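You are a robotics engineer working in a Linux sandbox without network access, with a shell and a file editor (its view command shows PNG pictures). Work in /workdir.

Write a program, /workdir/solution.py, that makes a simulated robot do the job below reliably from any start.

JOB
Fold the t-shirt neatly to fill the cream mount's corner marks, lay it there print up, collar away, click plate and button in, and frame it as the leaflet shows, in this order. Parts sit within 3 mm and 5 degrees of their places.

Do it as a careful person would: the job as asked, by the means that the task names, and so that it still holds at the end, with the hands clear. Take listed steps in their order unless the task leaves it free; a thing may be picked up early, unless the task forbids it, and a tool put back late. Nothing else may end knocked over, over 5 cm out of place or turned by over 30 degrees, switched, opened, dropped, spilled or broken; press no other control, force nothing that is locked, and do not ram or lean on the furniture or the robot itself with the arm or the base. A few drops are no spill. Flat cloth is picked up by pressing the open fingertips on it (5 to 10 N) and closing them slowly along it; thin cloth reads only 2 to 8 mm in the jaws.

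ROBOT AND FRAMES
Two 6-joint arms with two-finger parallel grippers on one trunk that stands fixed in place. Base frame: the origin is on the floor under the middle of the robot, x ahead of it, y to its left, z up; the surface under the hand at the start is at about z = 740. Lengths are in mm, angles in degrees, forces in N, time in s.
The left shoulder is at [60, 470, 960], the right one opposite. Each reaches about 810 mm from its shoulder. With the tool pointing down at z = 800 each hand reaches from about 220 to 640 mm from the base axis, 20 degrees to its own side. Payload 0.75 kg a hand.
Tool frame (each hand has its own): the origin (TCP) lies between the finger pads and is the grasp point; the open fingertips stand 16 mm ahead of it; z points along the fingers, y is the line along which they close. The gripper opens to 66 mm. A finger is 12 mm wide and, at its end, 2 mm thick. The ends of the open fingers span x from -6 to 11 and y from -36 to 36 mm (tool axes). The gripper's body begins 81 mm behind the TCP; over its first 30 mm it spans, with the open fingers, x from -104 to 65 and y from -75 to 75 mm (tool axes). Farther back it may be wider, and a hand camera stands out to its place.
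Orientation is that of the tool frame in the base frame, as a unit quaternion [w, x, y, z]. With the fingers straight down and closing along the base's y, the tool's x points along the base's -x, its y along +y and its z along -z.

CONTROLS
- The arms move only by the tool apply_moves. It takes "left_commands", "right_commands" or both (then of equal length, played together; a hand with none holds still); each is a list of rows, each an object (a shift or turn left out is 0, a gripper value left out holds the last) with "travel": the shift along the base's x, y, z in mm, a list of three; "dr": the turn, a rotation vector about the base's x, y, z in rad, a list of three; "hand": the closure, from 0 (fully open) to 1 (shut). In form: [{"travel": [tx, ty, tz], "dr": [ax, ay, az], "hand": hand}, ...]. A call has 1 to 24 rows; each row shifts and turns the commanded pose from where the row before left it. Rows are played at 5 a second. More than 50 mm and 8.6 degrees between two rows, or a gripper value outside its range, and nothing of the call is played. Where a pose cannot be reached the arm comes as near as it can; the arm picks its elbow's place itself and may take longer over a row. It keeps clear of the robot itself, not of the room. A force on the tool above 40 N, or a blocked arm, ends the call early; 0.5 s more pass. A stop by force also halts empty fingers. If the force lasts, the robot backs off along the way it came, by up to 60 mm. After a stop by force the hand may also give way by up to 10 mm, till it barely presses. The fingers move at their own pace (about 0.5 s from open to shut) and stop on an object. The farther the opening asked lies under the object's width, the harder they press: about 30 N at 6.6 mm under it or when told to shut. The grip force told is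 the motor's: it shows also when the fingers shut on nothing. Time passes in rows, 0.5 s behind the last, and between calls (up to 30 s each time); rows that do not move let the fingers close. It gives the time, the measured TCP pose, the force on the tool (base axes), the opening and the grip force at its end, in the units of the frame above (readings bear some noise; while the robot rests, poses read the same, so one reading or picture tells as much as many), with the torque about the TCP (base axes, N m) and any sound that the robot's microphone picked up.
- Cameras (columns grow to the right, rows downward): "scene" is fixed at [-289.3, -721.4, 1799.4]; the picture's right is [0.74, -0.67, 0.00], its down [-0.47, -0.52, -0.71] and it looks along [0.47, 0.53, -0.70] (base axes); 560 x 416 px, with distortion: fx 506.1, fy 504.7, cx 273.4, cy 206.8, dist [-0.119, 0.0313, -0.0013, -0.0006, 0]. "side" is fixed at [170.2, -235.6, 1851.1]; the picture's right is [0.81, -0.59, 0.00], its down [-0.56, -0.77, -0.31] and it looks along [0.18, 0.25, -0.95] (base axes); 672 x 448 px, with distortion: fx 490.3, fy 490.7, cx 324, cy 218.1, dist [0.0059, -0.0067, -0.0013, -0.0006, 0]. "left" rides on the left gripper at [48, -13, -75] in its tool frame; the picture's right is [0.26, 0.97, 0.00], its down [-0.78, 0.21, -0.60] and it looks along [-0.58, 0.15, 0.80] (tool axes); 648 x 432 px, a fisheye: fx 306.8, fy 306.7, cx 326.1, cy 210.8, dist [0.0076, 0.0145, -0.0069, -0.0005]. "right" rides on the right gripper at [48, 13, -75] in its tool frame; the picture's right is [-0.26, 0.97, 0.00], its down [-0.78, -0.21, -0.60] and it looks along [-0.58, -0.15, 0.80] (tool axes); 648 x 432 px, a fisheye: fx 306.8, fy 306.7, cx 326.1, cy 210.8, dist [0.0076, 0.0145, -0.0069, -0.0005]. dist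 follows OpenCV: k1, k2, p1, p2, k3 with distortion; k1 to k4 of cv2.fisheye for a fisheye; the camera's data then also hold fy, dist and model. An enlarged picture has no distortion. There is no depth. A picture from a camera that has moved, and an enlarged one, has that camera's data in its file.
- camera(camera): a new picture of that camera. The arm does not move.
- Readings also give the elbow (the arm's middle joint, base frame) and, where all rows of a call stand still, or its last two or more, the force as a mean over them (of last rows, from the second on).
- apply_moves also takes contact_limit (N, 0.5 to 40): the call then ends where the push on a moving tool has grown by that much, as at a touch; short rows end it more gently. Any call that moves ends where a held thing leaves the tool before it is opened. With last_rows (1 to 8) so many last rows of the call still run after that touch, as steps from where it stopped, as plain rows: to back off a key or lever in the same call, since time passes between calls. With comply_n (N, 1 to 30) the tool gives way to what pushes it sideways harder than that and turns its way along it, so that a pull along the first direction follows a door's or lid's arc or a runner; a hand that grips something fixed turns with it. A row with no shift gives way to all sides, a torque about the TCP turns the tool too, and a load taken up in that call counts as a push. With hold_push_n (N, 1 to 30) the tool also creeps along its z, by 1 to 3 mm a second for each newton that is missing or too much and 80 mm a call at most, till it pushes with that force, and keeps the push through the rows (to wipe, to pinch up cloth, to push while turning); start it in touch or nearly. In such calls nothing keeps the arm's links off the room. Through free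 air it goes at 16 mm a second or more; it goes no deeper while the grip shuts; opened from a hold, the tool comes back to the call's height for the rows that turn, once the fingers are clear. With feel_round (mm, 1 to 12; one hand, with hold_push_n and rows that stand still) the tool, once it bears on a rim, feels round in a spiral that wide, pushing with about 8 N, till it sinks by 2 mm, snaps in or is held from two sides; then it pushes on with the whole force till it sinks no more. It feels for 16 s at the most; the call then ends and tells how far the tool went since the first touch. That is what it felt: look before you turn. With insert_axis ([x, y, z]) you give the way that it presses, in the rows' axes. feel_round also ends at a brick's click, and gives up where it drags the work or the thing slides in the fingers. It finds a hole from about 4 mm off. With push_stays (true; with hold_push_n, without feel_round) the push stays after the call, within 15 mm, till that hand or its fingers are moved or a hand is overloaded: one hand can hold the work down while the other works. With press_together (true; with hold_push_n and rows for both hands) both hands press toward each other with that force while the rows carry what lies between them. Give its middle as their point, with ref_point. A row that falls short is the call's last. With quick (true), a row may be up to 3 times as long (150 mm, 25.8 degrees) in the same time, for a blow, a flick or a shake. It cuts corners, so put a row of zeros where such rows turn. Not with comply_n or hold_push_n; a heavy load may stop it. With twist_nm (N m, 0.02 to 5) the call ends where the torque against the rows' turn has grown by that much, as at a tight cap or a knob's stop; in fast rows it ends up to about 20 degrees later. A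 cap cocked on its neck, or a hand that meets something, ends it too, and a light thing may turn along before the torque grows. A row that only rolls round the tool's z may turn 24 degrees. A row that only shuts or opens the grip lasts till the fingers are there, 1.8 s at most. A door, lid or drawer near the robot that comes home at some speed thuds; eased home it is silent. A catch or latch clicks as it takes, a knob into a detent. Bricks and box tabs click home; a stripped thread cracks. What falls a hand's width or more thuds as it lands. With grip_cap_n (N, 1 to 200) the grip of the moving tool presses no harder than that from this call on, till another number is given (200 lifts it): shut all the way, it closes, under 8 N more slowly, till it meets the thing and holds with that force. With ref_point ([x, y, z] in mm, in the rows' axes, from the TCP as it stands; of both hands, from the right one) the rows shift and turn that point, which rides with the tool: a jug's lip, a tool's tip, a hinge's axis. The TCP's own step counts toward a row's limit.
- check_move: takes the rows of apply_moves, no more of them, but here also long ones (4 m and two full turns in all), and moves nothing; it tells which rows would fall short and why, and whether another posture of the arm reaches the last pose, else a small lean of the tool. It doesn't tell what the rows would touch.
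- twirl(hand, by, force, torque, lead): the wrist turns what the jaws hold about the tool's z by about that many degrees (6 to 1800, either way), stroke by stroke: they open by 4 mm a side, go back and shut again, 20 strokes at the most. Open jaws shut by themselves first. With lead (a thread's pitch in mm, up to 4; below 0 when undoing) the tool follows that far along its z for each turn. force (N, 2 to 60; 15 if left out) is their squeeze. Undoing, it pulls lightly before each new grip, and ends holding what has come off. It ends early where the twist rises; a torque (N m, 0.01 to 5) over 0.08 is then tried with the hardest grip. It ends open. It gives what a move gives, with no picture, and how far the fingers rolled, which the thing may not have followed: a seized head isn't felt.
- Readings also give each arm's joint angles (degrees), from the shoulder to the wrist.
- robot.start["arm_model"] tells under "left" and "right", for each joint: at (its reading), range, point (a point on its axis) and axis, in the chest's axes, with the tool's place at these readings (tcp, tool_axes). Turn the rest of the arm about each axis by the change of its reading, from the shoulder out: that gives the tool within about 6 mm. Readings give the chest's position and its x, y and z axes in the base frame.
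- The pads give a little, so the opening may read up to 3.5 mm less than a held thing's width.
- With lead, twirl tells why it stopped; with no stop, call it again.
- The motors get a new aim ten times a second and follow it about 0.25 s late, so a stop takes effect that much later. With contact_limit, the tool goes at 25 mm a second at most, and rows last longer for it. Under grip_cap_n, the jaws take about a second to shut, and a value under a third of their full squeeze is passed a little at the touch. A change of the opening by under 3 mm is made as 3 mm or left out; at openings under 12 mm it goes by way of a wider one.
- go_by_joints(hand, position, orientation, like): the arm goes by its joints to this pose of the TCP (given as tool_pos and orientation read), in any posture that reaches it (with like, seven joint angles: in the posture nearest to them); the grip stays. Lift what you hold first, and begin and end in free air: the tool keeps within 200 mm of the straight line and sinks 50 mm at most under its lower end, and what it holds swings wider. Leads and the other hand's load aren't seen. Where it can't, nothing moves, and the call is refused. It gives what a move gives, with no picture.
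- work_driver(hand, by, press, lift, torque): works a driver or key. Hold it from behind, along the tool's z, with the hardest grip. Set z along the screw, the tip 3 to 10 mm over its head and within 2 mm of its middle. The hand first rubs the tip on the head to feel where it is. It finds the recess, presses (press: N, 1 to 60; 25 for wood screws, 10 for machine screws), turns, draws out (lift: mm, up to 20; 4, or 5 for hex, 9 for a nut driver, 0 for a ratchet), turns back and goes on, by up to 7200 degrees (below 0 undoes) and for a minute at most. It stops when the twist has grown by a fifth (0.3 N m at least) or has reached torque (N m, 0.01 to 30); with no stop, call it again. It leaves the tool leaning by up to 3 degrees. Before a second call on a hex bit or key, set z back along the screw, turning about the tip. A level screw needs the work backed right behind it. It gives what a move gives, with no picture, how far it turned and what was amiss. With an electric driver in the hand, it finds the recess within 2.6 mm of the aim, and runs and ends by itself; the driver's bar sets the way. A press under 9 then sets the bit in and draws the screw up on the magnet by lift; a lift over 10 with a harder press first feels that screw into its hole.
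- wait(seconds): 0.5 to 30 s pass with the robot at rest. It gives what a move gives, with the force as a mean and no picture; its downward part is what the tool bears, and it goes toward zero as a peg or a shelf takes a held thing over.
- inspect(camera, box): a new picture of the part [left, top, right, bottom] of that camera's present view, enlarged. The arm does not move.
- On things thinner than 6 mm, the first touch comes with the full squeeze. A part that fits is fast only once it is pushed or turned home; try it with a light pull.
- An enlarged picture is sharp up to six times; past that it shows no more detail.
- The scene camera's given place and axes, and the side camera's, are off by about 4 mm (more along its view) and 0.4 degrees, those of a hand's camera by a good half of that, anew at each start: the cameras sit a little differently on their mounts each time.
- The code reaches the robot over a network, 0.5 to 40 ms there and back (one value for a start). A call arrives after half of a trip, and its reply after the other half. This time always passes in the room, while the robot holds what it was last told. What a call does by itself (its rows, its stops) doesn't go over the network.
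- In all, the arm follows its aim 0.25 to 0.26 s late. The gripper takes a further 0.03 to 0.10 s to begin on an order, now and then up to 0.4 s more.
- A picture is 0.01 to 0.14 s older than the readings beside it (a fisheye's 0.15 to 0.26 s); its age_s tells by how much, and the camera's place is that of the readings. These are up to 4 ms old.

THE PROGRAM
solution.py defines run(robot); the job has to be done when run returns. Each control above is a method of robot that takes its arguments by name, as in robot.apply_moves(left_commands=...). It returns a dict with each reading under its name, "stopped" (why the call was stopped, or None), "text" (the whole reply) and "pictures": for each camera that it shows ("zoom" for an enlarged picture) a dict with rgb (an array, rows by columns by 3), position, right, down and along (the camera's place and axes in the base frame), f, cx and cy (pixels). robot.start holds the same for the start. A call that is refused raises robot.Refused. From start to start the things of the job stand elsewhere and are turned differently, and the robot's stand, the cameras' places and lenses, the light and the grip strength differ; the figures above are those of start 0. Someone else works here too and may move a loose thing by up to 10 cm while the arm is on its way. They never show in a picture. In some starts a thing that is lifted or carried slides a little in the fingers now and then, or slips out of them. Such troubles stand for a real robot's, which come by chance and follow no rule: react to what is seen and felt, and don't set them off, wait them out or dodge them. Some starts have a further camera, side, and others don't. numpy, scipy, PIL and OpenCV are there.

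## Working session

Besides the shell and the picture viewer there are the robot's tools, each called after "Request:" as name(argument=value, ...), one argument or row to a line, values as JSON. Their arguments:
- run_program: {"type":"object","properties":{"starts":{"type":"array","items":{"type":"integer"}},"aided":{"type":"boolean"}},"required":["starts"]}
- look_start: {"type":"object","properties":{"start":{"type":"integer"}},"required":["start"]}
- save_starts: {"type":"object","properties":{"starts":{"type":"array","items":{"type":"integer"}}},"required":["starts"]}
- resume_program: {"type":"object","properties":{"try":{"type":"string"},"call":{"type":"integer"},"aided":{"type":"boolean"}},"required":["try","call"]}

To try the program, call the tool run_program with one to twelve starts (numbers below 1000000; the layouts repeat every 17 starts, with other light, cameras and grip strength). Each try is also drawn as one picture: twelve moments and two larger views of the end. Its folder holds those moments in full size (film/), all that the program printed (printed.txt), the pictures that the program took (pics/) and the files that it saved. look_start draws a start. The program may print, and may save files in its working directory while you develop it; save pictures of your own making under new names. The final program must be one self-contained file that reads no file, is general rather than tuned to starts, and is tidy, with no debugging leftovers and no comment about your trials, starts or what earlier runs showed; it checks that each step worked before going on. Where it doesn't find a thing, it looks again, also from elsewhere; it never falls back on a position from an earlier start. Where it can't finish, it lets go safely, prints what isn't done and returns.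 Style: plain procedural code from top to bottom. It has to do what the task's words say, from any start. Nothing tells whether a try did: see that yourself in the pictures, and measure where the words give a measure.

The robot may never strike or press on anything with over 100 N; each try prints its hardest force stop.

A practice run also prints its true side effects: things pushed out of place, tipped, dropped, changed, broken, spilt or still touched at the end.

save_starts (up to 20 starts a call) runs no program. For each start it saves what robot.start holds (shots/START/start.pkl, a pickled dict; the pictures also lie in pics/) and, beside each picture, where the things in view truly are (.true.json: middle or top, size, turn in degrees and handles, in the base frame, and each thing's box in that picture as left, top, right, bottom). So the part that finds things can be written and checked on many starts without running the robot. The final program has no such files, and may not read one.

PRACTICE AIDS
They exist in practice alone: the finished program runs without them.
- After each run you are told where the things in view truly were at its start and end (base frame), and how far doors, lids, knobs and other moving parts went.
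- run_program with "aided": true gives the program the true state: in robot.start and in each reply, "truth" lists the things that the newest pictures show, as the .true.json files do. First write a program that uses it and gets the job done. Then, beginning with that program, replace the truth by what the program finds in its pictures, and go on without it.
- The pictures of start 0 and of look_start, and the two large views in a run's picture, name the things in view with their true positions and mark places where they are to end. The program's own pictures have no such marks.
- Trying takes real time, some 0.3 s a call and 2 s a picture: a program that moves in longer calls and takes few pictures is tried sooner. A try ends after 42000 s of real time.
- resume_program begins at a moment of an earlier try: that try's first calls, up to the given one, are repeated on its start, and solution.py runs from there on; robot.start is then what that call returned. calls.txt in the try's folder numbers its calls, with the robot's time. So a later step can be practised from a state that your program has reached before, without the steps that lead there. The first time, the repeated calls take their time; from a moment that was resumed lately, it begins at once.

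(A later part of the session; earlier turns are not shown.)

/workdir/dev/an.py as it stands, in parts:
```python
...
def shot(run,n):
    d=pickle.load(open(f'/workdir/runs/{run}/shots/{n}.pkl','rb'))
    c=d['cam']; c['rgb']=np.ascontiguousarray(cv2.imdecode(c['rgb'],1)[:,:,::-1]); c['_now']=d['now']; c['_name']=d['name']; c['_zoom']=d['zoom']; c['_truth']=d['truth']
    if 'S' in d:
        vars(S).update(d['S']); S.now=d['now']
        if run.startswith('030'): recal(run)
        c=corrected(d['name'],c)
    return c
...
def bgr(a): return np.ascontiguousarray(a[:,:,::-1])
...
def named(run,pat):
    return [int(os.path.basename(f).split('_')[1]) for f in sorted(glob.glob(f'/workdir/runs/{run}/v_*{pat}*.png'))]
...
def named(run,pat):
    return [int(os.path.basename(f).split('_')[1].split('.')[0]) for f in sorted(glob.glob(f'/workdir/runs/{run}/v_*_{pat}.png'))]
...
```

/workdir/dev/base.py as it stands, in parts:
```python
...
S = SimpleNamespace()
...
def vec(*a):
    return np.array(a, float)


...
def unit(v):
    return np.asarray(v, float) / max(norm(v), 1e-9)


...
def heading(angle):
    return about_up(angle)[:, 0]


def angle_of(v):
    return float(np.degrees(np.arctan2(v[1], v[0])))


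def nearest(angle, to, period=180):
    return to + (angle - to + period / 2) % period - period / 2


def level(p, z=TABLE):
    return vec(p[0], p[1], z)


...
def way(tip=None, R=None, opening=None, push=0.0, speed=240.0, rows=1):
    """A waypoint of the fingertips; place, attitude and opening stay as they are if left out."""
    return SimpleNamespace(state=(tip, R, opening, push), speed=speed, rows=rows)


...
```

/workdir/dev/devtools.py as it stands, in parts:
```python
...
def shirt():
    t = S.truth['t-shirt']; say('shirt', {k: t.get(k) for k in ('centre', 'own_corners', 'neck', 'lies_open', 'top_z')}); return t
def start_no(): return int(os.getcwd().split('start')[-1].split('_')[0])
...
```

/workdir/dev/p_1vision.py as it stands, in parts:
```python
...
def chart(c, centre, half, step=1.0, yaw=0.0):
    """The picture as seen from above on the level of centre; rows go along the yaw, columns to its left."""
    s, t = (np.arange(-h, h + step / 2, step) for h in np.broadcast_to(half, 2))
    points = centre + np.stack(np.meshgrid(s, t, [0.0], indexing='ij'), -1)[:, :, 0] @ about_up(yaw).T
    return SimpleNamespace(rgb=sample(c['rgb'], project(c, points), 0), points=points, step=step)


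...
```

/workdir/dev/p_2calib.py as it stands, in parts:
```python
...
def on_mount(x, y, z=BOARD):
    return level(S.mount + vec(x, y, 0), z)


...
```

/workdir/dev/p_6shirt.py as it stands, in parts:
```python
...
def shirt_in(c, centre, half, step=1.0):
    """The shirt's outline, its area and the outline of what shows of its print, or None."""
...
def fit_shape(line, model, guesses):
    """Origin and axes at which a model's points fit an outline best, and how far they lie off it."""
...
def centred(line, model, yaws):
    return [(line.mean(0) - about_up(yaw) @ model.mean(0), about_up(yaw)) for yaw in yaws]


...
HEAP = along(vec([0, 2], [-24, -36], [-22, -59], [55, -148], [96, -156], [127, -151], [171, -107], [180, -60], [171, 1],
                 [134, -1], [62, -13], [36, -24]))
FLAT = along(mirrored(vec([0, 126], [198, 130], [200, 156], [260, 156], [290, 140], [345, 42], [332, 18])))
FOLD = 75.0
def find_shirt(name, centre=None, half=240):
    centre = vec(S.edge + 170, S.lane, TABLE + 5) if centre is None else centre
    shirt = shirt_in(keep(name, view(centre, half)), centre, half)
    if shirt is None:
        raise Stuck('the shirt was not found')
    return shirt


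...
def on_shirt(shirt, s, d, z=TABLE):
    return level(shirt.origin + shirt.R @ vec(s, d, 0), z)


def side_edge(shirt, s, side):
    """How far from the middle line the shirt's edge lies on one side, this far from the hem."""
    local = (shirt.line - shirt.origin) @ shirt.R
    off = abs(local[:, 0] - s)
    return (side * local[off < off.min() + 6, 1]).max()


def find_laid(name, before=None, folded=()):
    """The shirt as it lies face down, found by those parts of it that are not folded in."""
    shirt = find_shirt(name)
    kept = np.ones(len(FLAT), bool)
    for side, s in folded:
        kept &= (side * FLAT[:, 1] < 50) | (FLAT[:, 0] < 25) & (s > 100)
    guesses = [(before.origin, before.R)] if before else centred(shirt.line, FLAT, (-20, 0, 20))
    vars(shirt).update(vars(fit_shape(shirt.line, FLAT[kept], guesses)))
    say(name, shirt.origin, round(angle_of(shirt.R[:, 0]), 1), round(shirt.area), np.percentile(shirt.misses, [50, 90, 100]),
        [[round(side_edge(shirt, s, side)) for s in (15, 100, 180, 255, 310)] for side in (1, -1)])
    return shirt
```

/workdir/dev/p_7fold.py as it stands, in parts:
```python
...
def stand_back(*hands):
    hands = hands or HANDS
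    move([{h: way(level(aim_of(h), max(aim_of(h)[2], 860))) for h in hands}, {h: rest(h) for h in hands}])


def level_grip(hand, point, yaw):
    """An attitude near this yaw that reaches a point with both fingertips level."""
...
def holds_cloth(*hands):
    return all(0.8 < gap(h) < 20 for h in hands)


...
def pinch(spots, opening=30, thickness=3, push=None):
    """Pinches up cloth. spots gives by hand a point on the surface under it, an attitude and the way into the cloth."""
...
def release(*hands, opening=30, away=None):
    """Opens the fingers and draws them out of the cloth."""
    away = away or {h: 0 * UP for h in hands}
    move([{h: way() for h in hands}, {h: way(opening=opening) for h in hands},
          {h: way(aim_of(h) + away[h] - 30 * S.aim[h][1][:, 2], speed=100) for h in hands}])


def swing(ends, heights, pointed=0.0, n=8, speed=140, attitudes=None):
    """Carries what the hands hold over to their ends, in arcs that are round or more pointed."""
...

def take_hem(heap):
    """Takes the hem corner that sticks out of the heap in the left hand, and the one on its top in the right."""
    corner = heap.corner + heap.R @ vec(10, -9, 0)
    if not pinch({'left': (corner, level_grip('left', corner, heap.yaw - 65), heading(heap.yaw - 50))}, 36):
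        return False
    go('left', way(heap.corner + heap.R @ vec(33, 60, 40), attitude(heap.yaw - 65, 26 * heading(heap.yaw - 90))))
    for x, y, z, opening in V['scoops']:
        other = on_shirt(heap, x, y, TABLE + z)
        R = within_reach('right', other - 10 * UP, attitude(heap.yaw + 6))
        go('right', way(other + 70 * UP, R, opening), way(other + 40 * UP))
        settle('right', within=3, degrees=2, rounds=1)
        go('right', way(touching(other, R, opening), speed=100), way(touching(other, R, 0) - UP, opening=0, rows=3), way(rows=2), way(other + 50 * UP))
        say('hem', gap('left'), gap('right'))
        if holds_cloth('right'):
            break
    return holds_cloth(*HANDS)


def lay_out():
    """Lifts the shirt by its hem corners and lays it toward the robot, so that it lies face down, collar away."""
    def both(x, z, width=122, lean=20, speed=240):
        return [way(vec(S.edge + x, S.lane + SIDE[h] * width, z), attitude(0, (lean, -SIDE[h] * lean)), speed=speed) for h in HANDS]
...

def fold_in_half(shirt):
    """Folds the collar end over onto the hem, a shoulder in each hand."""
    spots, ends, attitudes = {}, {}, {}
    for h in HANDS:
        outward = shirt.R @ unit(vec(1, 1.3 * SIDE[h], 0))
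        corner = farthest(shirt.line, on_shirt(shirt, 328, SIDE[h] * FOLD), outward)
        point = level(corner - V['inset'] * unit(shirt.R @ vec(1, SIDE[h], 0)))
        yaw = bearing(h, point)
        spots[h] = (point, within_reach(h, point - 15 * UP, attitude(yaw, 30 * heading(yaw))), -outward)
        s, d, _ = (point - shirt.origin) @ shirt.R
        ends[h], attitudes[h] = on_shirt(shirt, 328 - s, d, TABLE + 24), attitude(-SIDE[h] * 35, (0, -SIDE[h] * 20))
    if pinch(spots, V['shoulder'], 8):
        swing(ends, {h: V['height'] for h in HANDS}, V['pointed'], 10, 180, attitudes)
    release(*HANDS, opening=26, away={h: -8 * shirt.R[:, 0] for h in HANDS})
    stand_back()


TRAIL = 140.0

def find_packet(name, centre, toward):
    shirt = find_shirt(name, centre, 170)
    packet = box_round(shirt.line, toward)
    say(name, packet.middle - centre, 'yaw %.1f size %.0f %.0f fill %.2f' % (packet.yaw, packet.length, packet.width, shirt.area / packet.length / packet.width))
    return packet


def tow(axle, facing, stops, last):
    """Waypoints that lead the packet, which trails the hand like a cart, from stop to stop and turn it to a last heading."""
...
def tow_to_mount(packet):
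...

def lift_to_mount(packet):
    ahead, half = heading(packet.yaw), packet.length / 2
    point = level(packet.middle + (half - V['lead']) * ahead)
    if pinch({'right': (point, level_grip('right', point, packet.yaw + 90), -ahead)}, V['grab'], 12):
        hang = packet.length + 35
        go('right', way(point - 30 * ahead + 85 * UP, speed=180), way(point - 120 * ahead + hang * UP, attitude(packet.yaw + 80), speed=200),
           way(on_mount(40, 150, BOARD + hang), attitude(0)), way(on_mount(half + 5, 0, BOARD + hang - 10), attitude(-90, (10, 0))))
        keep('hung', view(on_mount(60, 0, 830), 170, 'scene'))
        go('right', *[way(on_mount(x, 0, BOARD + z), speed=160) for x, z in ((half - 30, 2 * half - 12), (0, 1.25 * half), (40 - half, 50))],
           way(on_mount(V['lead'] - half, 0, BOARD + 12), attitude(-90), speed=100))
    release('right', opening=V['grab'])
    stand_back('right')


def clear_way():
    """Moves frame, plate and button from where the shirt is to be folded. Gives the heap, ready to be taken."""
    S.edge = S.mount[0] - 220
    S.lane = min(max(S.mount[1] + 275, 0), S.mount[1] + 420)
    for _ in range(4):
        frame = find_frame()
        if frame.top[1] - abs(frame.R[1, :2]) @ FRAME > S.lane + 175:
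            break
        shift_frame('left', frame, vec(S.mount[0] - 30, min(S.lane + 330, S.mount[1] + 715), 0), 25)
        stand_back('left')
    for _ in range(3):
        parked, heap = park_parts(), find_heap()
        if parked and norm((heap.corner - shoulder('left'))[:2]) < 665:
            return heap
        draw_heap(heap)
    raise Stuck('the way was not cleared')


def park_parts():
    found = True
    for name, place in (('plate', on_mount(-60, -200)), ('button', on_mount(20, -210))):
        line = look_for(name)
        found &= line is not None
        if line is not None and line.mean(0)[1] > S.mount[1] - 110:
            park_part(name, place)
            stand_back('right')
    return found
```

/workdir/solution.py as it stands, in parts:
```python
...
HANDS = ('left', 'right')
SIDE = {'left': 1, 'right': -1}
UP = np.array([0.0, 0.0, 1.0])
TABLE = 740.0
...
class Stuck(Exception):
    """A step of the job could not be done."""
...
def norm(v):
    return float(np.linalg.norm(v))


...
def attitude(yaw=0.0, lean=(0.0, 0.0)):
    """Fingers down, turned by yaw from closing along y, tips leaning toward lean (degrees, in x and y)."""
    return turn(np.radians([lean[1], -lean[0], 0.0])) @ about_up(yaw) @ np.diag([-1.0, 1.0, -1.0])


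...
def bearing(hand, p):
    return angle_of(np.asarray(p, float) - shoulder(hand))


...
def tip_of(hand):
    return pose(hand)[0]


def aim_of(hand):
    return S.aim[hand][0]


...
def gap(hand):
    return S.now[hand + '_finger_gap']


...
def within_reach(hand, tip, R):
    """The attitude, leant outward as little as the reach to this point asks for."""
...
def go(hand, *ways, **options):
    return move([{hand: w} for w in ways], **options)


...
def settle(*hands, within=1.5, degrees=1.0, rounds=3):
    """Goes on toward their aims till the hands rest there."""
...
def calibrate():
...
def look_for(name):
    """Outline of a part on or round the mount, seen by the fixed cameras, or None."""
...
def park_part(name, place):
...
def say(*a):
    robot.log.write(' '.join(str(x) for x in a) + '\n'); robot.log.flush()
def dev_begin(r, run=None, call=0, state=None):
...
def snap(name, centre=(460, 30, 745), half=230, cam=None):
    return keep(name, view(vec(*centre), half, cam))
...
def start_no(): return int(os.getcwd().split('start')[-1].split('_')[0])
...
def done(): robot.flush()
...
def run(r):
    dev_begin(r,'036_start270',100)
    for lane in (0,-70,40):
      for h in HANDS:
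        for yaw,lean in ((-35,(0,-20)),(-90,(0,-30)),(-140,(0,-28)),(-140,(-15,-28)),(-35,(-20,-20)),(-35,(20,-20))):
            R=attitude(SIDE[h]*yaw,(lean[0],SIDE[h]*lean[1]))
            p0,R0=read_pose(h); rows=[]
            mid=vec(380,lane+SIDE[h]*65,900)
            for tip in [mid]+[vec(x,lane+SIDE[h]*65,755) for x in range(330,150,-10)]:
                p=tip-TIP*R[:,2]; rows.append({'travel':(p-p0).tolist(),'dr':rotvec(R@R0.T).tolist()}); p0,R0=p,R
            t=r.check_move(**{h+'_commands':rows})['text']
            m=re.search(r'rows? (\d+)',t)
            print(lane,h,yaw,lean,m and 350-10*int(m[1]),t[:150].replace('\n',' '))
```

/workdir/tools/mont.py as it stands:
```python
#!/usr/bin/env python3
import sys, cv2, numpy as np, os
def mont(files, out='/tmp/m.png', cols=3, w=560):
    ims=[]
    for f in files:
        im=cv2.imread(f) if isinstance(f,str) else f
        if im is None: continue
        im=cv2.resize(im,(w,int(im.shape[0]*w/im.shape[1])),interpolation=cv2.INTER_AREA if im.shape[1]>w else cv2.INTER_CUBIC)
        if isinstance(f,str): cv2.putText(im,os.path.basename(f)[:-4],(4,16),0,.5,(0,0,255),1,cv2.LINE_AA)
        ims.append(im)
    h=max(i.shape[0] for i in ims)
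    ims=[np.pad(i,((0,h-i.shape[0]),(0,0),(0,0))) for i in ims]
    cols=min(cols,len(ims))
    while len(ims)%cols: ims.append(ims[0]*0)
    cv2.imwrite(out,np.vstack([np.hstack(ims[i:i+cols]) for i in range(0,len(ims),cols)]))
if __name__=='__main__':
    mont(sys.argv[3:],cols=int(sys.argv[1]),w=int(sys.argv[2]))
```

```bash
cd /workdir && cut -d' ' -f1-6 runs/037_start270/printed.txt | tr '\n' ';'
```

```text
0 left -35 (0, -20) 210;0 left -90 (0, -30) 220;0 left -140 (0, -28) 220;0 left -140 (-15, -28) 200;0 left -35 (-20, -20) 180;0 left -35 (20, -20) 250;0 right -35 (0, -20) 230;0 right -90 (0, -30) 250;0 right -140 (0, -28) 240;0 right -140 (-15, -28) 220;0 right -35 (-20, -20) 200;0 right -35 (20, -20) 270;-70 left -35 (0, -20) 210;-70 left -90 (0, -30) 220;-70 left -140 (0, -28) 220;-70 left -140 (-15, -28) 200;-70 left -35 (-20, -20) 180;-70 left -35 (20, -20) 250;-70 right -35 (0, -20) 230;-70 right -90 (0, -30) 250;-70 right -140 (0, -28) 240;-70 right -140 (-15, -28) 220;-70 right -35 (-20, -20) 200;-70 right -35 (20, -20) 270;40 left -35 (0, -20) 210;40 left -90 (0, -30) 220;40 left -140 (0, -28) 220;40 left -140 (-15, -28) 200;40 left -35 (-20, -20) 180;40 left -35 (20, -20) 310;40 right -35 (0, -20) 230;40 right -90 (0, -30) 250;40 right -140 (0, -28) 240;40 right -140 (-15, -28) 220;40 right -35 (-20, -20) 200;40 right -35 (20, -20) 270;
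```

```bash
cd /workdir && cat > /tmp/a.py <<'E'
exec(open('/workdir/dev/an.py').read())
ims=[]
for run in ['036_start256','036_start270','036_start264']:
    n=named(run,'heap')[-1]; c=shot(run,n)
    line=shirt_in(c,vec(*c['_truth'][0]['centre'][:2],745) if 0 else level([t for t in c['_truth'] if 'shirt' in t['name']][0]['centre'],745),170).line
    h=fit_shape(line,HEAP,centred(line,HEAP,range(0,360,20))); yaw=angle_of(h.R[:,0])
    m=chart(c,on_shirt(h,80,-80,768),(120,120),0.4,yaw); im=bgr(m.rgb[::-1,::-1]).copy()
    P=lambda x,y:(int((40-y)/0.4),int((200-x)/0.4))
    for x in range(-40,200,20):
        cv2.putText(im,str(x),(2,P(x,0)[1]+4),0,.35,(255,255,255))
        for y in range(-200,41,20): cv2.circle(im,P(x,y),1,(255,0,0),-1)
    for y in range(-180,41,20): cv2.putText(im,str(y),(P(0,y)[0]-12,595),0,.35,(255,255,255))
    t=[t for t in c['_truth'] if 'shirt' in t['name']][0]
    for q in t['own_corners']+[t['neck']]:
        l=(vec(*q)-h.origin)@h.R; cv2.circle(im,P(l[0],l[1]),4,(0,0,255),1); print(run,l,q[2])
    cv2.putText(im,run+' %.0f'%yaw,(40,14),0,.5,(0,0,255)); ims.append(im)
mont(ims,cols=3,w=601)
E
python3 /tmp/a.py
```

```text
036_start256 [  68.8 -140.1   30. ] 775.0
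036_start256 [-2.4 -5.8 -3. ] 742.0
036_start256 [165.  -10.9  -4. ] 741.0
036_start256 [  92.7 -149.1   22. ] 767.0
036_start256 [  77.  -147.1   -3. ] 742.0
036_start270 [  69.5 -139.2   30. ] 775.0
036_start270 [ 1.7 -3.8 -3. ] 742.0
036_start270 [169.3 -12.5  -4. ] 741.0
036_start270 [  94.3 -149.7   22. ] 767.0
036_start270 [  77.4 -147.9   -3. ] 742.0
036_start264 [  73.  -138.6   30. ] 775.0
036_start264 [ 3.1 -4.2 -3. ] 742.0
036_start264 [170.9 -11.2  -4. ] 741.0
036_start264 [  96.5 -148.7   22. ] 767.0
036_start264 [  80.5 -146.9   -3. ] 742.0
```

View /tmp/m.png

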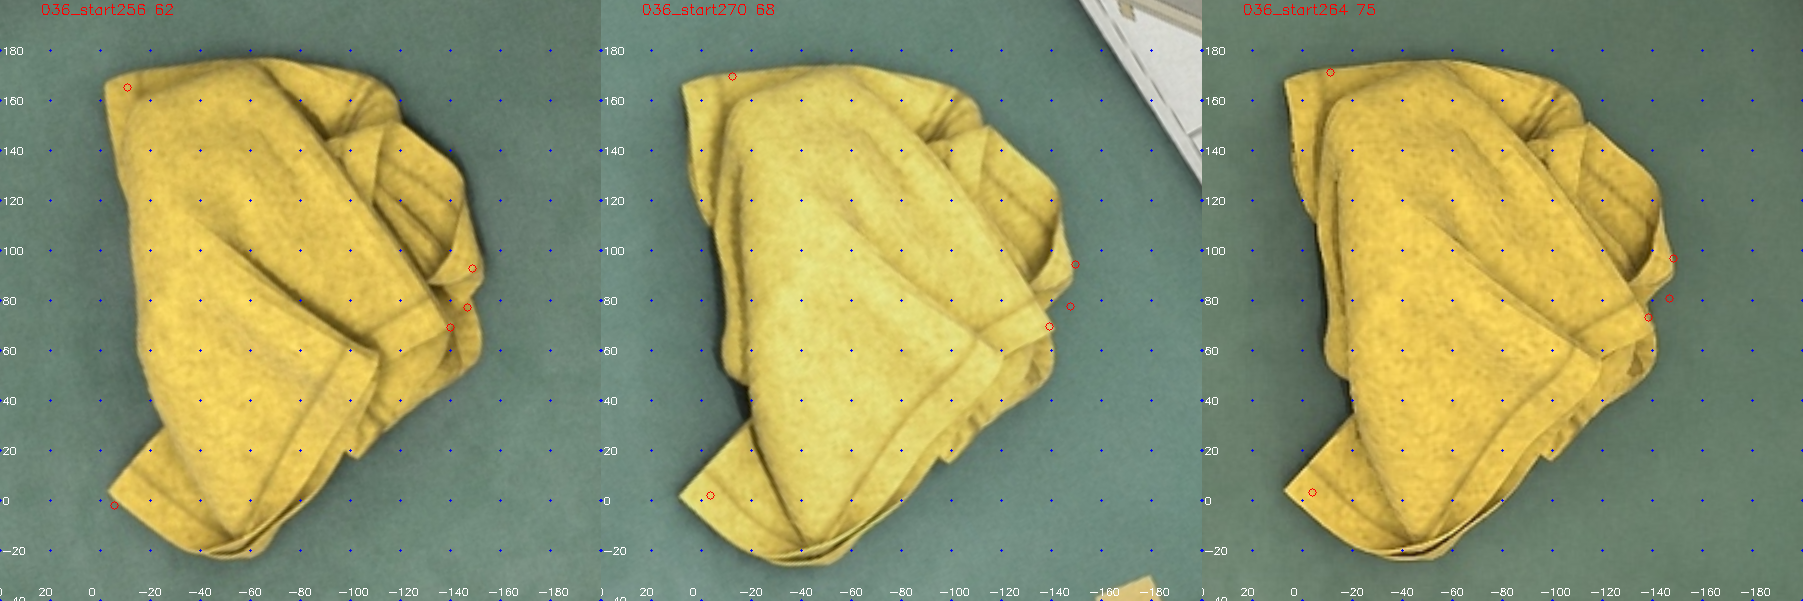

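```bash
cd /workdir && tools/o 36 flat,fold1,fold2,fold3,fold4 z-20,380,-185,185 5 1.0 256,258,270
```

```text
(no output)
```

View /tmp/m.png

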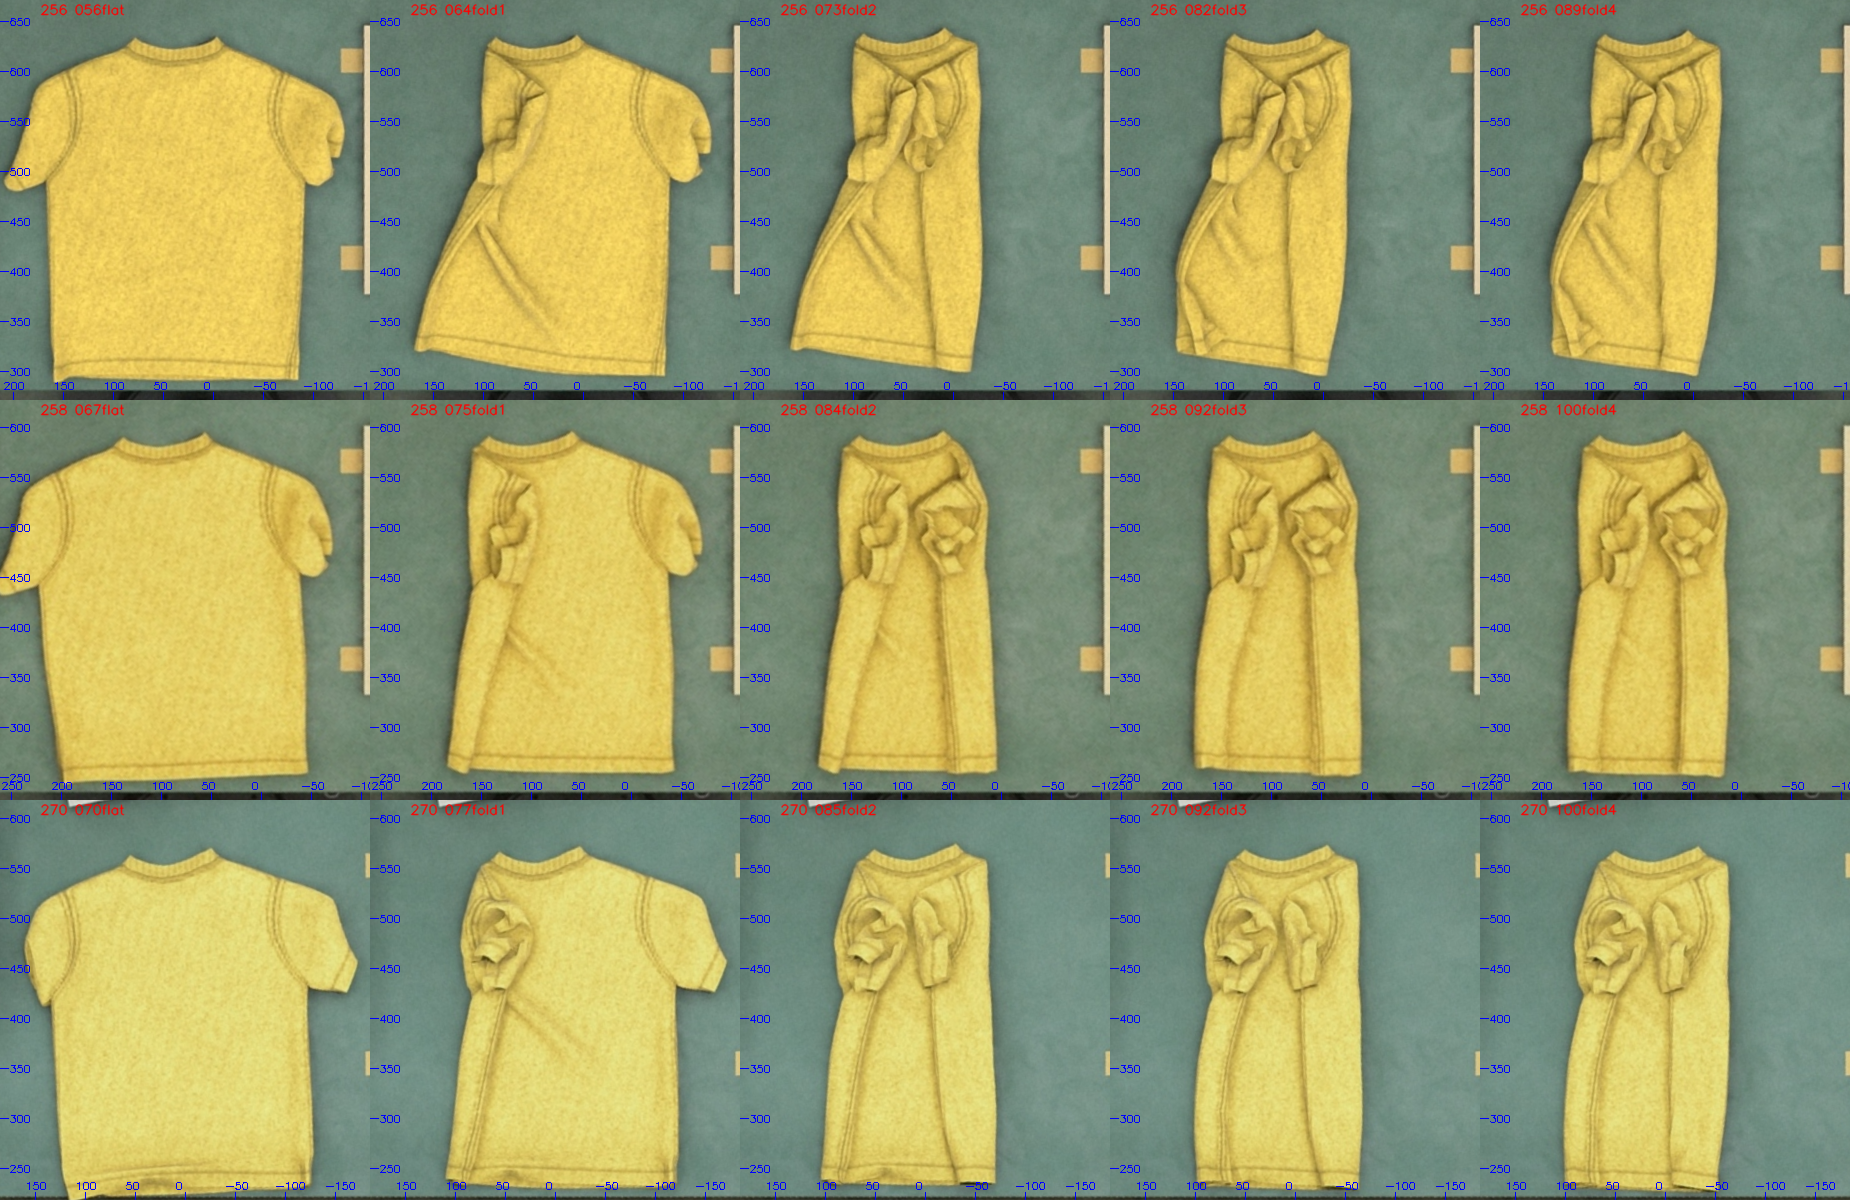

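```bash
cd /workdir && W=250 tools/g 36 '^packet|^laid|^#1(0[3-9]|1[0-3]) |^pinch.*right' 256 | tail -14; cat > /tmp/a.py <<'E'
exec(open('/workdir/dev/an.py').read())
V=dict(tow=30,lead=10)
S.mount=vec(510,-248,749)
point=vec(415,62,740); yaw=-3; ahead=heading(yaw); end=on_mount(10-85,0)
ways=[way(point+40*ahead)]+tow(point+(40-TRAIL)*ahead,yaw,[on_mount(-25,190),end+vec(TRAIL+20,0,0)],-180)+[way(end)]
P=np.array([point]+[w.state[0] for w in ways])[:,:2]; print((P-S.mount[:2]).round().tolist())
for L in (80,100,120,140,170):
    a=point[:2]-L*ahead[:2]
    for p,q in zip(P,P[1:]):
        for t in np.linspace(0,1,60):
            h=p+t*(q-p); a=h-L*unit(h-a)
    print(L,nearest(angle_of(h-a),-180,360))
E
python3 /tmp/a.py; tools/v 36,34 towed 3 600
```

```text
packet [-35.5 0.3 -0. ] yaw -4.7 size 170 182 fill 0.8
#103 inspect {camera: scene, box: [252, 198, 399, 296]} 
#104 {right: 19}  t=180.8 | r [418, 72, 768] e[-0.8, -2.0, 1.5] F[2, 3, 4] g34.6
#105 {right: 10}  t=183.4 | r [416, 78, 746] e[-2.9, 3.8, -0.5] F[7, 10, 12] g3.1
pinch [(right, ([418.8, 74.4, 747. ]), ([-2.9, 3.8, -0.5]), 12, 3.1)]
#106 {right: 2}  t=184.3 | r [415, 75, 758] e[-0.7, -3.1, -4.2] F[-1, -1, -6] g3.1
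#107 {right: 24}  t=189.8 | r [586, -229, 768] e[148.9, 17.6, 9.2] F[-13, -6, -1] g3.1
#108 {right: 24}  t=195.2 | r [450, -248, 768] e[13.3, -1.9, 9.5] F[9, 5, -4] g3.1
#109 {right: 1}  t=196.1 | r [439, -248, 761] e[1.6, -1.5, 2.1] F[10, 6, -4] g3.1
#110 inspect {camera: side, box: [59, 160, 267, 373]} 
#111 {right: 4}  t=197.7 | r [438, -247, 788] e[0.6, -0.7, -0.8] F[-1, -2, -6] g36.0
#112 {right: 14}  t=201.1 | r [170, -640, 1042] e[-0.3, -0.4, 1.7] F[-3, 5, -6] g36.0
#113 inspect {camera: side, box: [57, 159, 266, 373]} 
laid [ -6.7 -27.9 0. ] yaw -27.1 size 173 181 fill 0.8
[[-95.0, 310.0], [-55.0, 308.0], [-57.0, 292.0], [-61.0, 276.0], [-66.0, 260.0], [-73.0, 246.0], [-82.0, 232.0], [88.0, 107.0], [75.0, 92.0], [61.0, 80.0], [45.0, 69.0], [155.0, -121.0], [139.0, -129.0], [121.0, -135.0], [103.0, -139.0], [85.0, -140.0], [67.0, -139.0], [49.0, -135.0], [32.0, -129.0], [15.0, -121.0], [-0.0, -111.0], [-14.0, -99.0], [-26.0, -85.0], [-36.0, -70.0], [-44.0, -54.0], [-50.0, -36.0], [-54.0, -18.0], [-55.0, -0.0], [-75.0, 0.0]]
80 -220.40703916880898
100 -209.1461879962826
120 -195.1989077258936
140 -179.8431541421667
170 -156.56148773224578
```

View /tmp/m.png

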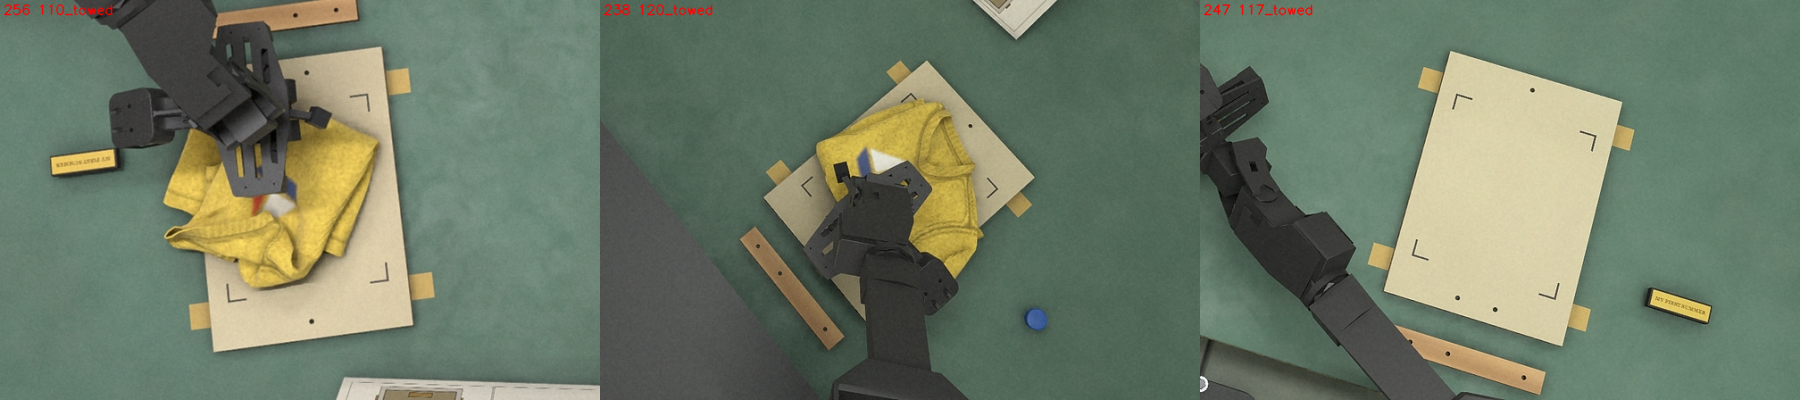

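```bash
cd /workdir && python3 - <<'E'
p='dev/p_7fold.py'; s=open(p).read()
def rep(name,new):
    global s
    a=s.index('def %s('%name); b=s.find('\n\n\n',a); b=len(s)-1 if b<0 else b
    s=s[:a]+new.strip('\n')+s[b:]
rep('take_hem','''
def take_hem(heap):
    """Takes the hem corner that sticks out of the heap in the left hand, and the one on its top in the right."""
    corner = heap.corner + heap.R @ vec(10, -9, 0)
    if not pinch({'left': (corner, level_grip('left', corner, heap.yaw - 65), heading(heap.yaw - 50))}, 36):
        return False
    go('left', way(corner + 25 * UP, attitude(heap.yaw - 65, 28 * heading(heap.yaw - 80))))
    inward = heading(heap.yaw + 73)
    for lean, first, last, z, opening, yaw in V['scoops']:
        other = on_shirt(heap, 70.5, -140, z) + first * inward
        R = within_reach('right', other - 10 * UP, attitude(heap.yaw + yaw, lean * inward))
        go('right', way(other + 70 * UP, R, opening), way(other + 35 * UP))
        settle('right', within=2, degrees=2, rounds=2)
        go('right', way(other, speed=80), way(other + (last - first) * inward), way(opening=0, rows=3), way(rows=2))
        say('scoop', (lean, first, last, z, opening, yaw), tip_of('right') - aim_of('right'))
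        go('right', way(other + 50 * UP))
        say('hem', gap('left'), gap('right'))
        if holds_cloth('right'):
            break
    return holds_cloth(*HANDS)
''')
rep('fold_in','''
def fold_in(shirt, hand, s, d, travel, height, ahead=0):
    """Takes the shirt's edge on a hand's side, s from the hem and d from the middle, and folds it inward."""
    side, yaw = SIDE[hand], angle_of(shirt.R[:, 0])
    point, inward = on_shirt(shirt, s, side * d), -side * shirt.R[:, 1]
    if pinch({hand: (point, level_grip(hand, point, yaw - side * 15 * (s > 100)), inward)}, V['open']):
        end = tip_of(hand) + travel * inward + ahead * shirt.R[:, 0]
        swing({hand: level(end, TABLE + height)}, {hand: V['arc'] * travel}, n=6)
    release(hand, opening=22, away={hand: 6 * inward})
    stand_back(hand)
    shirt.line = find_shirt('fold').line
    say('edges', hand, s, round(d), round(travel), [[round(side_edge(shirt, s, side)) for s in (15, 100, 180, 255, 310)] for side in (1, -1)])


def fold_sides(shirt):
    for h in HANDS:
        s, inset, slack, ahead = V['sleeve']
        d = side_edge(shirt, s, SIDE[h]) - inset
        fold_in(shirt, h, s, d, 2 * (d - FOLD) - slack, 20, ahead)
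    for h in 2 * HANDS:
        d, s = max((side_edge(shirt, s, SIDE[h]), s) for s in range(14, 310, 8))
        if d > FOLD + 12:
            fold_in(shirt, h, s, d - 7, 2 * (d - FOLD) - 4, 16)
''')
rep('fold_in_half','''
def fold_in_half(shirt):
    """Folds the collar end over onto the hem, a shoulder in each hand."""
    spots, ends, attitudes = {}, {}, {}
    offset = {s: (side_edge(shirt, s, 1) - side_edge(shirt, s, -1)) / 2 for s in (20, V['s'])}
    for h in HANDS:
        s, d = V['s'], SIDE[h] * (side_edge(shirt, V['s'], SIDE[h]) - V['inset'])
        point = on_shirt(shirt, s, d)
        spots[h] = (point, within_reach(h, point - 15 * UP, attitude(bearing(h, point), 14 * heading(bearing(h, point)))), -shirt.R @ unit(vec(1, SIDE[h], 0)))
        ends[h] = on_shirt(shirt, V['land'] - s, d + SIDE[h] * V['taut'] + offset[20] - offset[V['s']], TABLE + V['low'])
        attitudes[h] = attitude(-SIDE[h] * V['yaw'], (0, -SIDE[h] * V['apart']))
    if pinch(spots, V['shoulder'], 8):
        swing(ends, {h: V['height'] for h in HANDS}, V['pointed'], 10, 180, attitudes)
    release(*HANDS, opening=26, away={h: shirt.R @ vec(-6, 4 * SIDE[h], 0) for h in HANDS})
    stand_back()
''')
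a=s.index('def lift_to_mount'); b=s.index('def clear_way'); s=s[:a]+s[b:]
s=s.replace('TRAIL = 140.0','TRAIL = 110.0')
s=s.replace("S.edge = S.mount[0] - 220\n    S.lane = min(max(S.mount[1] + 275, 0), S.mount[1] + 420)","S.edge, S.lane = max(S.mount[0] - 225, 255), np.clip(0, S.mount[1] + 240, S.mount[1] + 420)\n    S.parked = {}")
rep('park_parts','''
def park_parts():
    for name, place in (('plate', on_mount(-110, -245)), ('button', on_mount(-20, -250))):
        line = None if name in S.parked else look_for(name)
        if line is not None:
            if line.mean(0)[1] > S.mount[1] - 110 or line.mean(0)[0] > S.mount[0] - 150:
                park_part(name, place)
                stand_back('right')
            S.parked[name] = place
    return len(S.parked) == 2
''')
open(p,'w').write(s)
p='dev/p_6shirt.py'; s=open(p).read()
rep('find_laid','''
def find_laid(name):
    """The shirt as it lies spread out, face down."""
    shirt = find_shirt(name)
    vars(shirt).update(vars(fit_shape(shirt.line, FLAT, centred(shirt.line, FLAT, (-20, 0, 20)))))
    say(name, shirt.origin, round(angle_of(shirt.R[:, 0]), 1), round(shirt.area), np.percentile(shirt.misses, [50, 90, 100]),
        [[round(side_edge(shirt, s, side)) for s in (15, 100, 180, 255, 310)] for side in (1, -1)])
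    return shirt
''')
open(p,'w').write(s)
E
cat > /tmp/e.py <<'E'
def run(r):
    global V
    dev_begin(r); i=[0,1,2,3,4,6,7,9,12,13,14,15].index(start_no()%17)
    sc=[(25,10,10,769,40,-17),(0,12,12,764,40,-17),(25,12,12,763,40,-17),(0,9,9,766,34,-107),(40,6,14,770,36,-17)]
    V=dict(push=7,scoops=[sc[[0,1,2,3,4,0,2,1,3,4,0,2][i]],(25,14,14,759,44,-17),(0,14,14,755,44,-17)],open=24,
       sleeve=[(235,14,0,0),(188,10,4,0),(245,24,0,10),(222,12,0,10)][i%4],arc=[.33,.45][i//4%2],
       s=314,inset=9,shoulder=26,land=345,taut=3,low=22,yaw=[35,140,90][i%3],apart=[20,28,30][i%3],height=125,pointed=1,tow=30,lead=8,grab=36)
    say(V)
    try:
        calibrate(); heap=clear_way()
        if not take_hem(heap): raise Stuck('hem')
        snap('held',aim_of('right'),150); t=S.truth['t-shirt']; off=vec(*t['own_corners'])-tip_of('right'); say('caught',off[0],off[3])
        if norm(off[0])>30 or norm(off[3])<25: raise Stuck('wrong scoop')
        lay_out(); s=find_laid('flat')
        if np.percentile(s.misses,90)>15: raise Stuck('not flat')
        fold_sides(s)
        fold_in_half(s)
        p=find_packet('packet',on_shirt(s,85,0,755),0); shirt(); snap('packets',p.middle,150,'scene'); tow_to_mount(p)
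        find_packet('laid',on_mount(0,0,760),0); snap('laids',S.mount,160,'scene'); shirt()
    except Stuck as e: say('STUCK',e)
    except Exception:
        import traceback; say('CRASH',traceback.format_exc())
    done()
E
tools/b < /tmp/e.py; python3 -m pyflakes solution.py 2>/dev/null | head
```

```text
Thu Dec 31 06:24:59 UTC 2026
```

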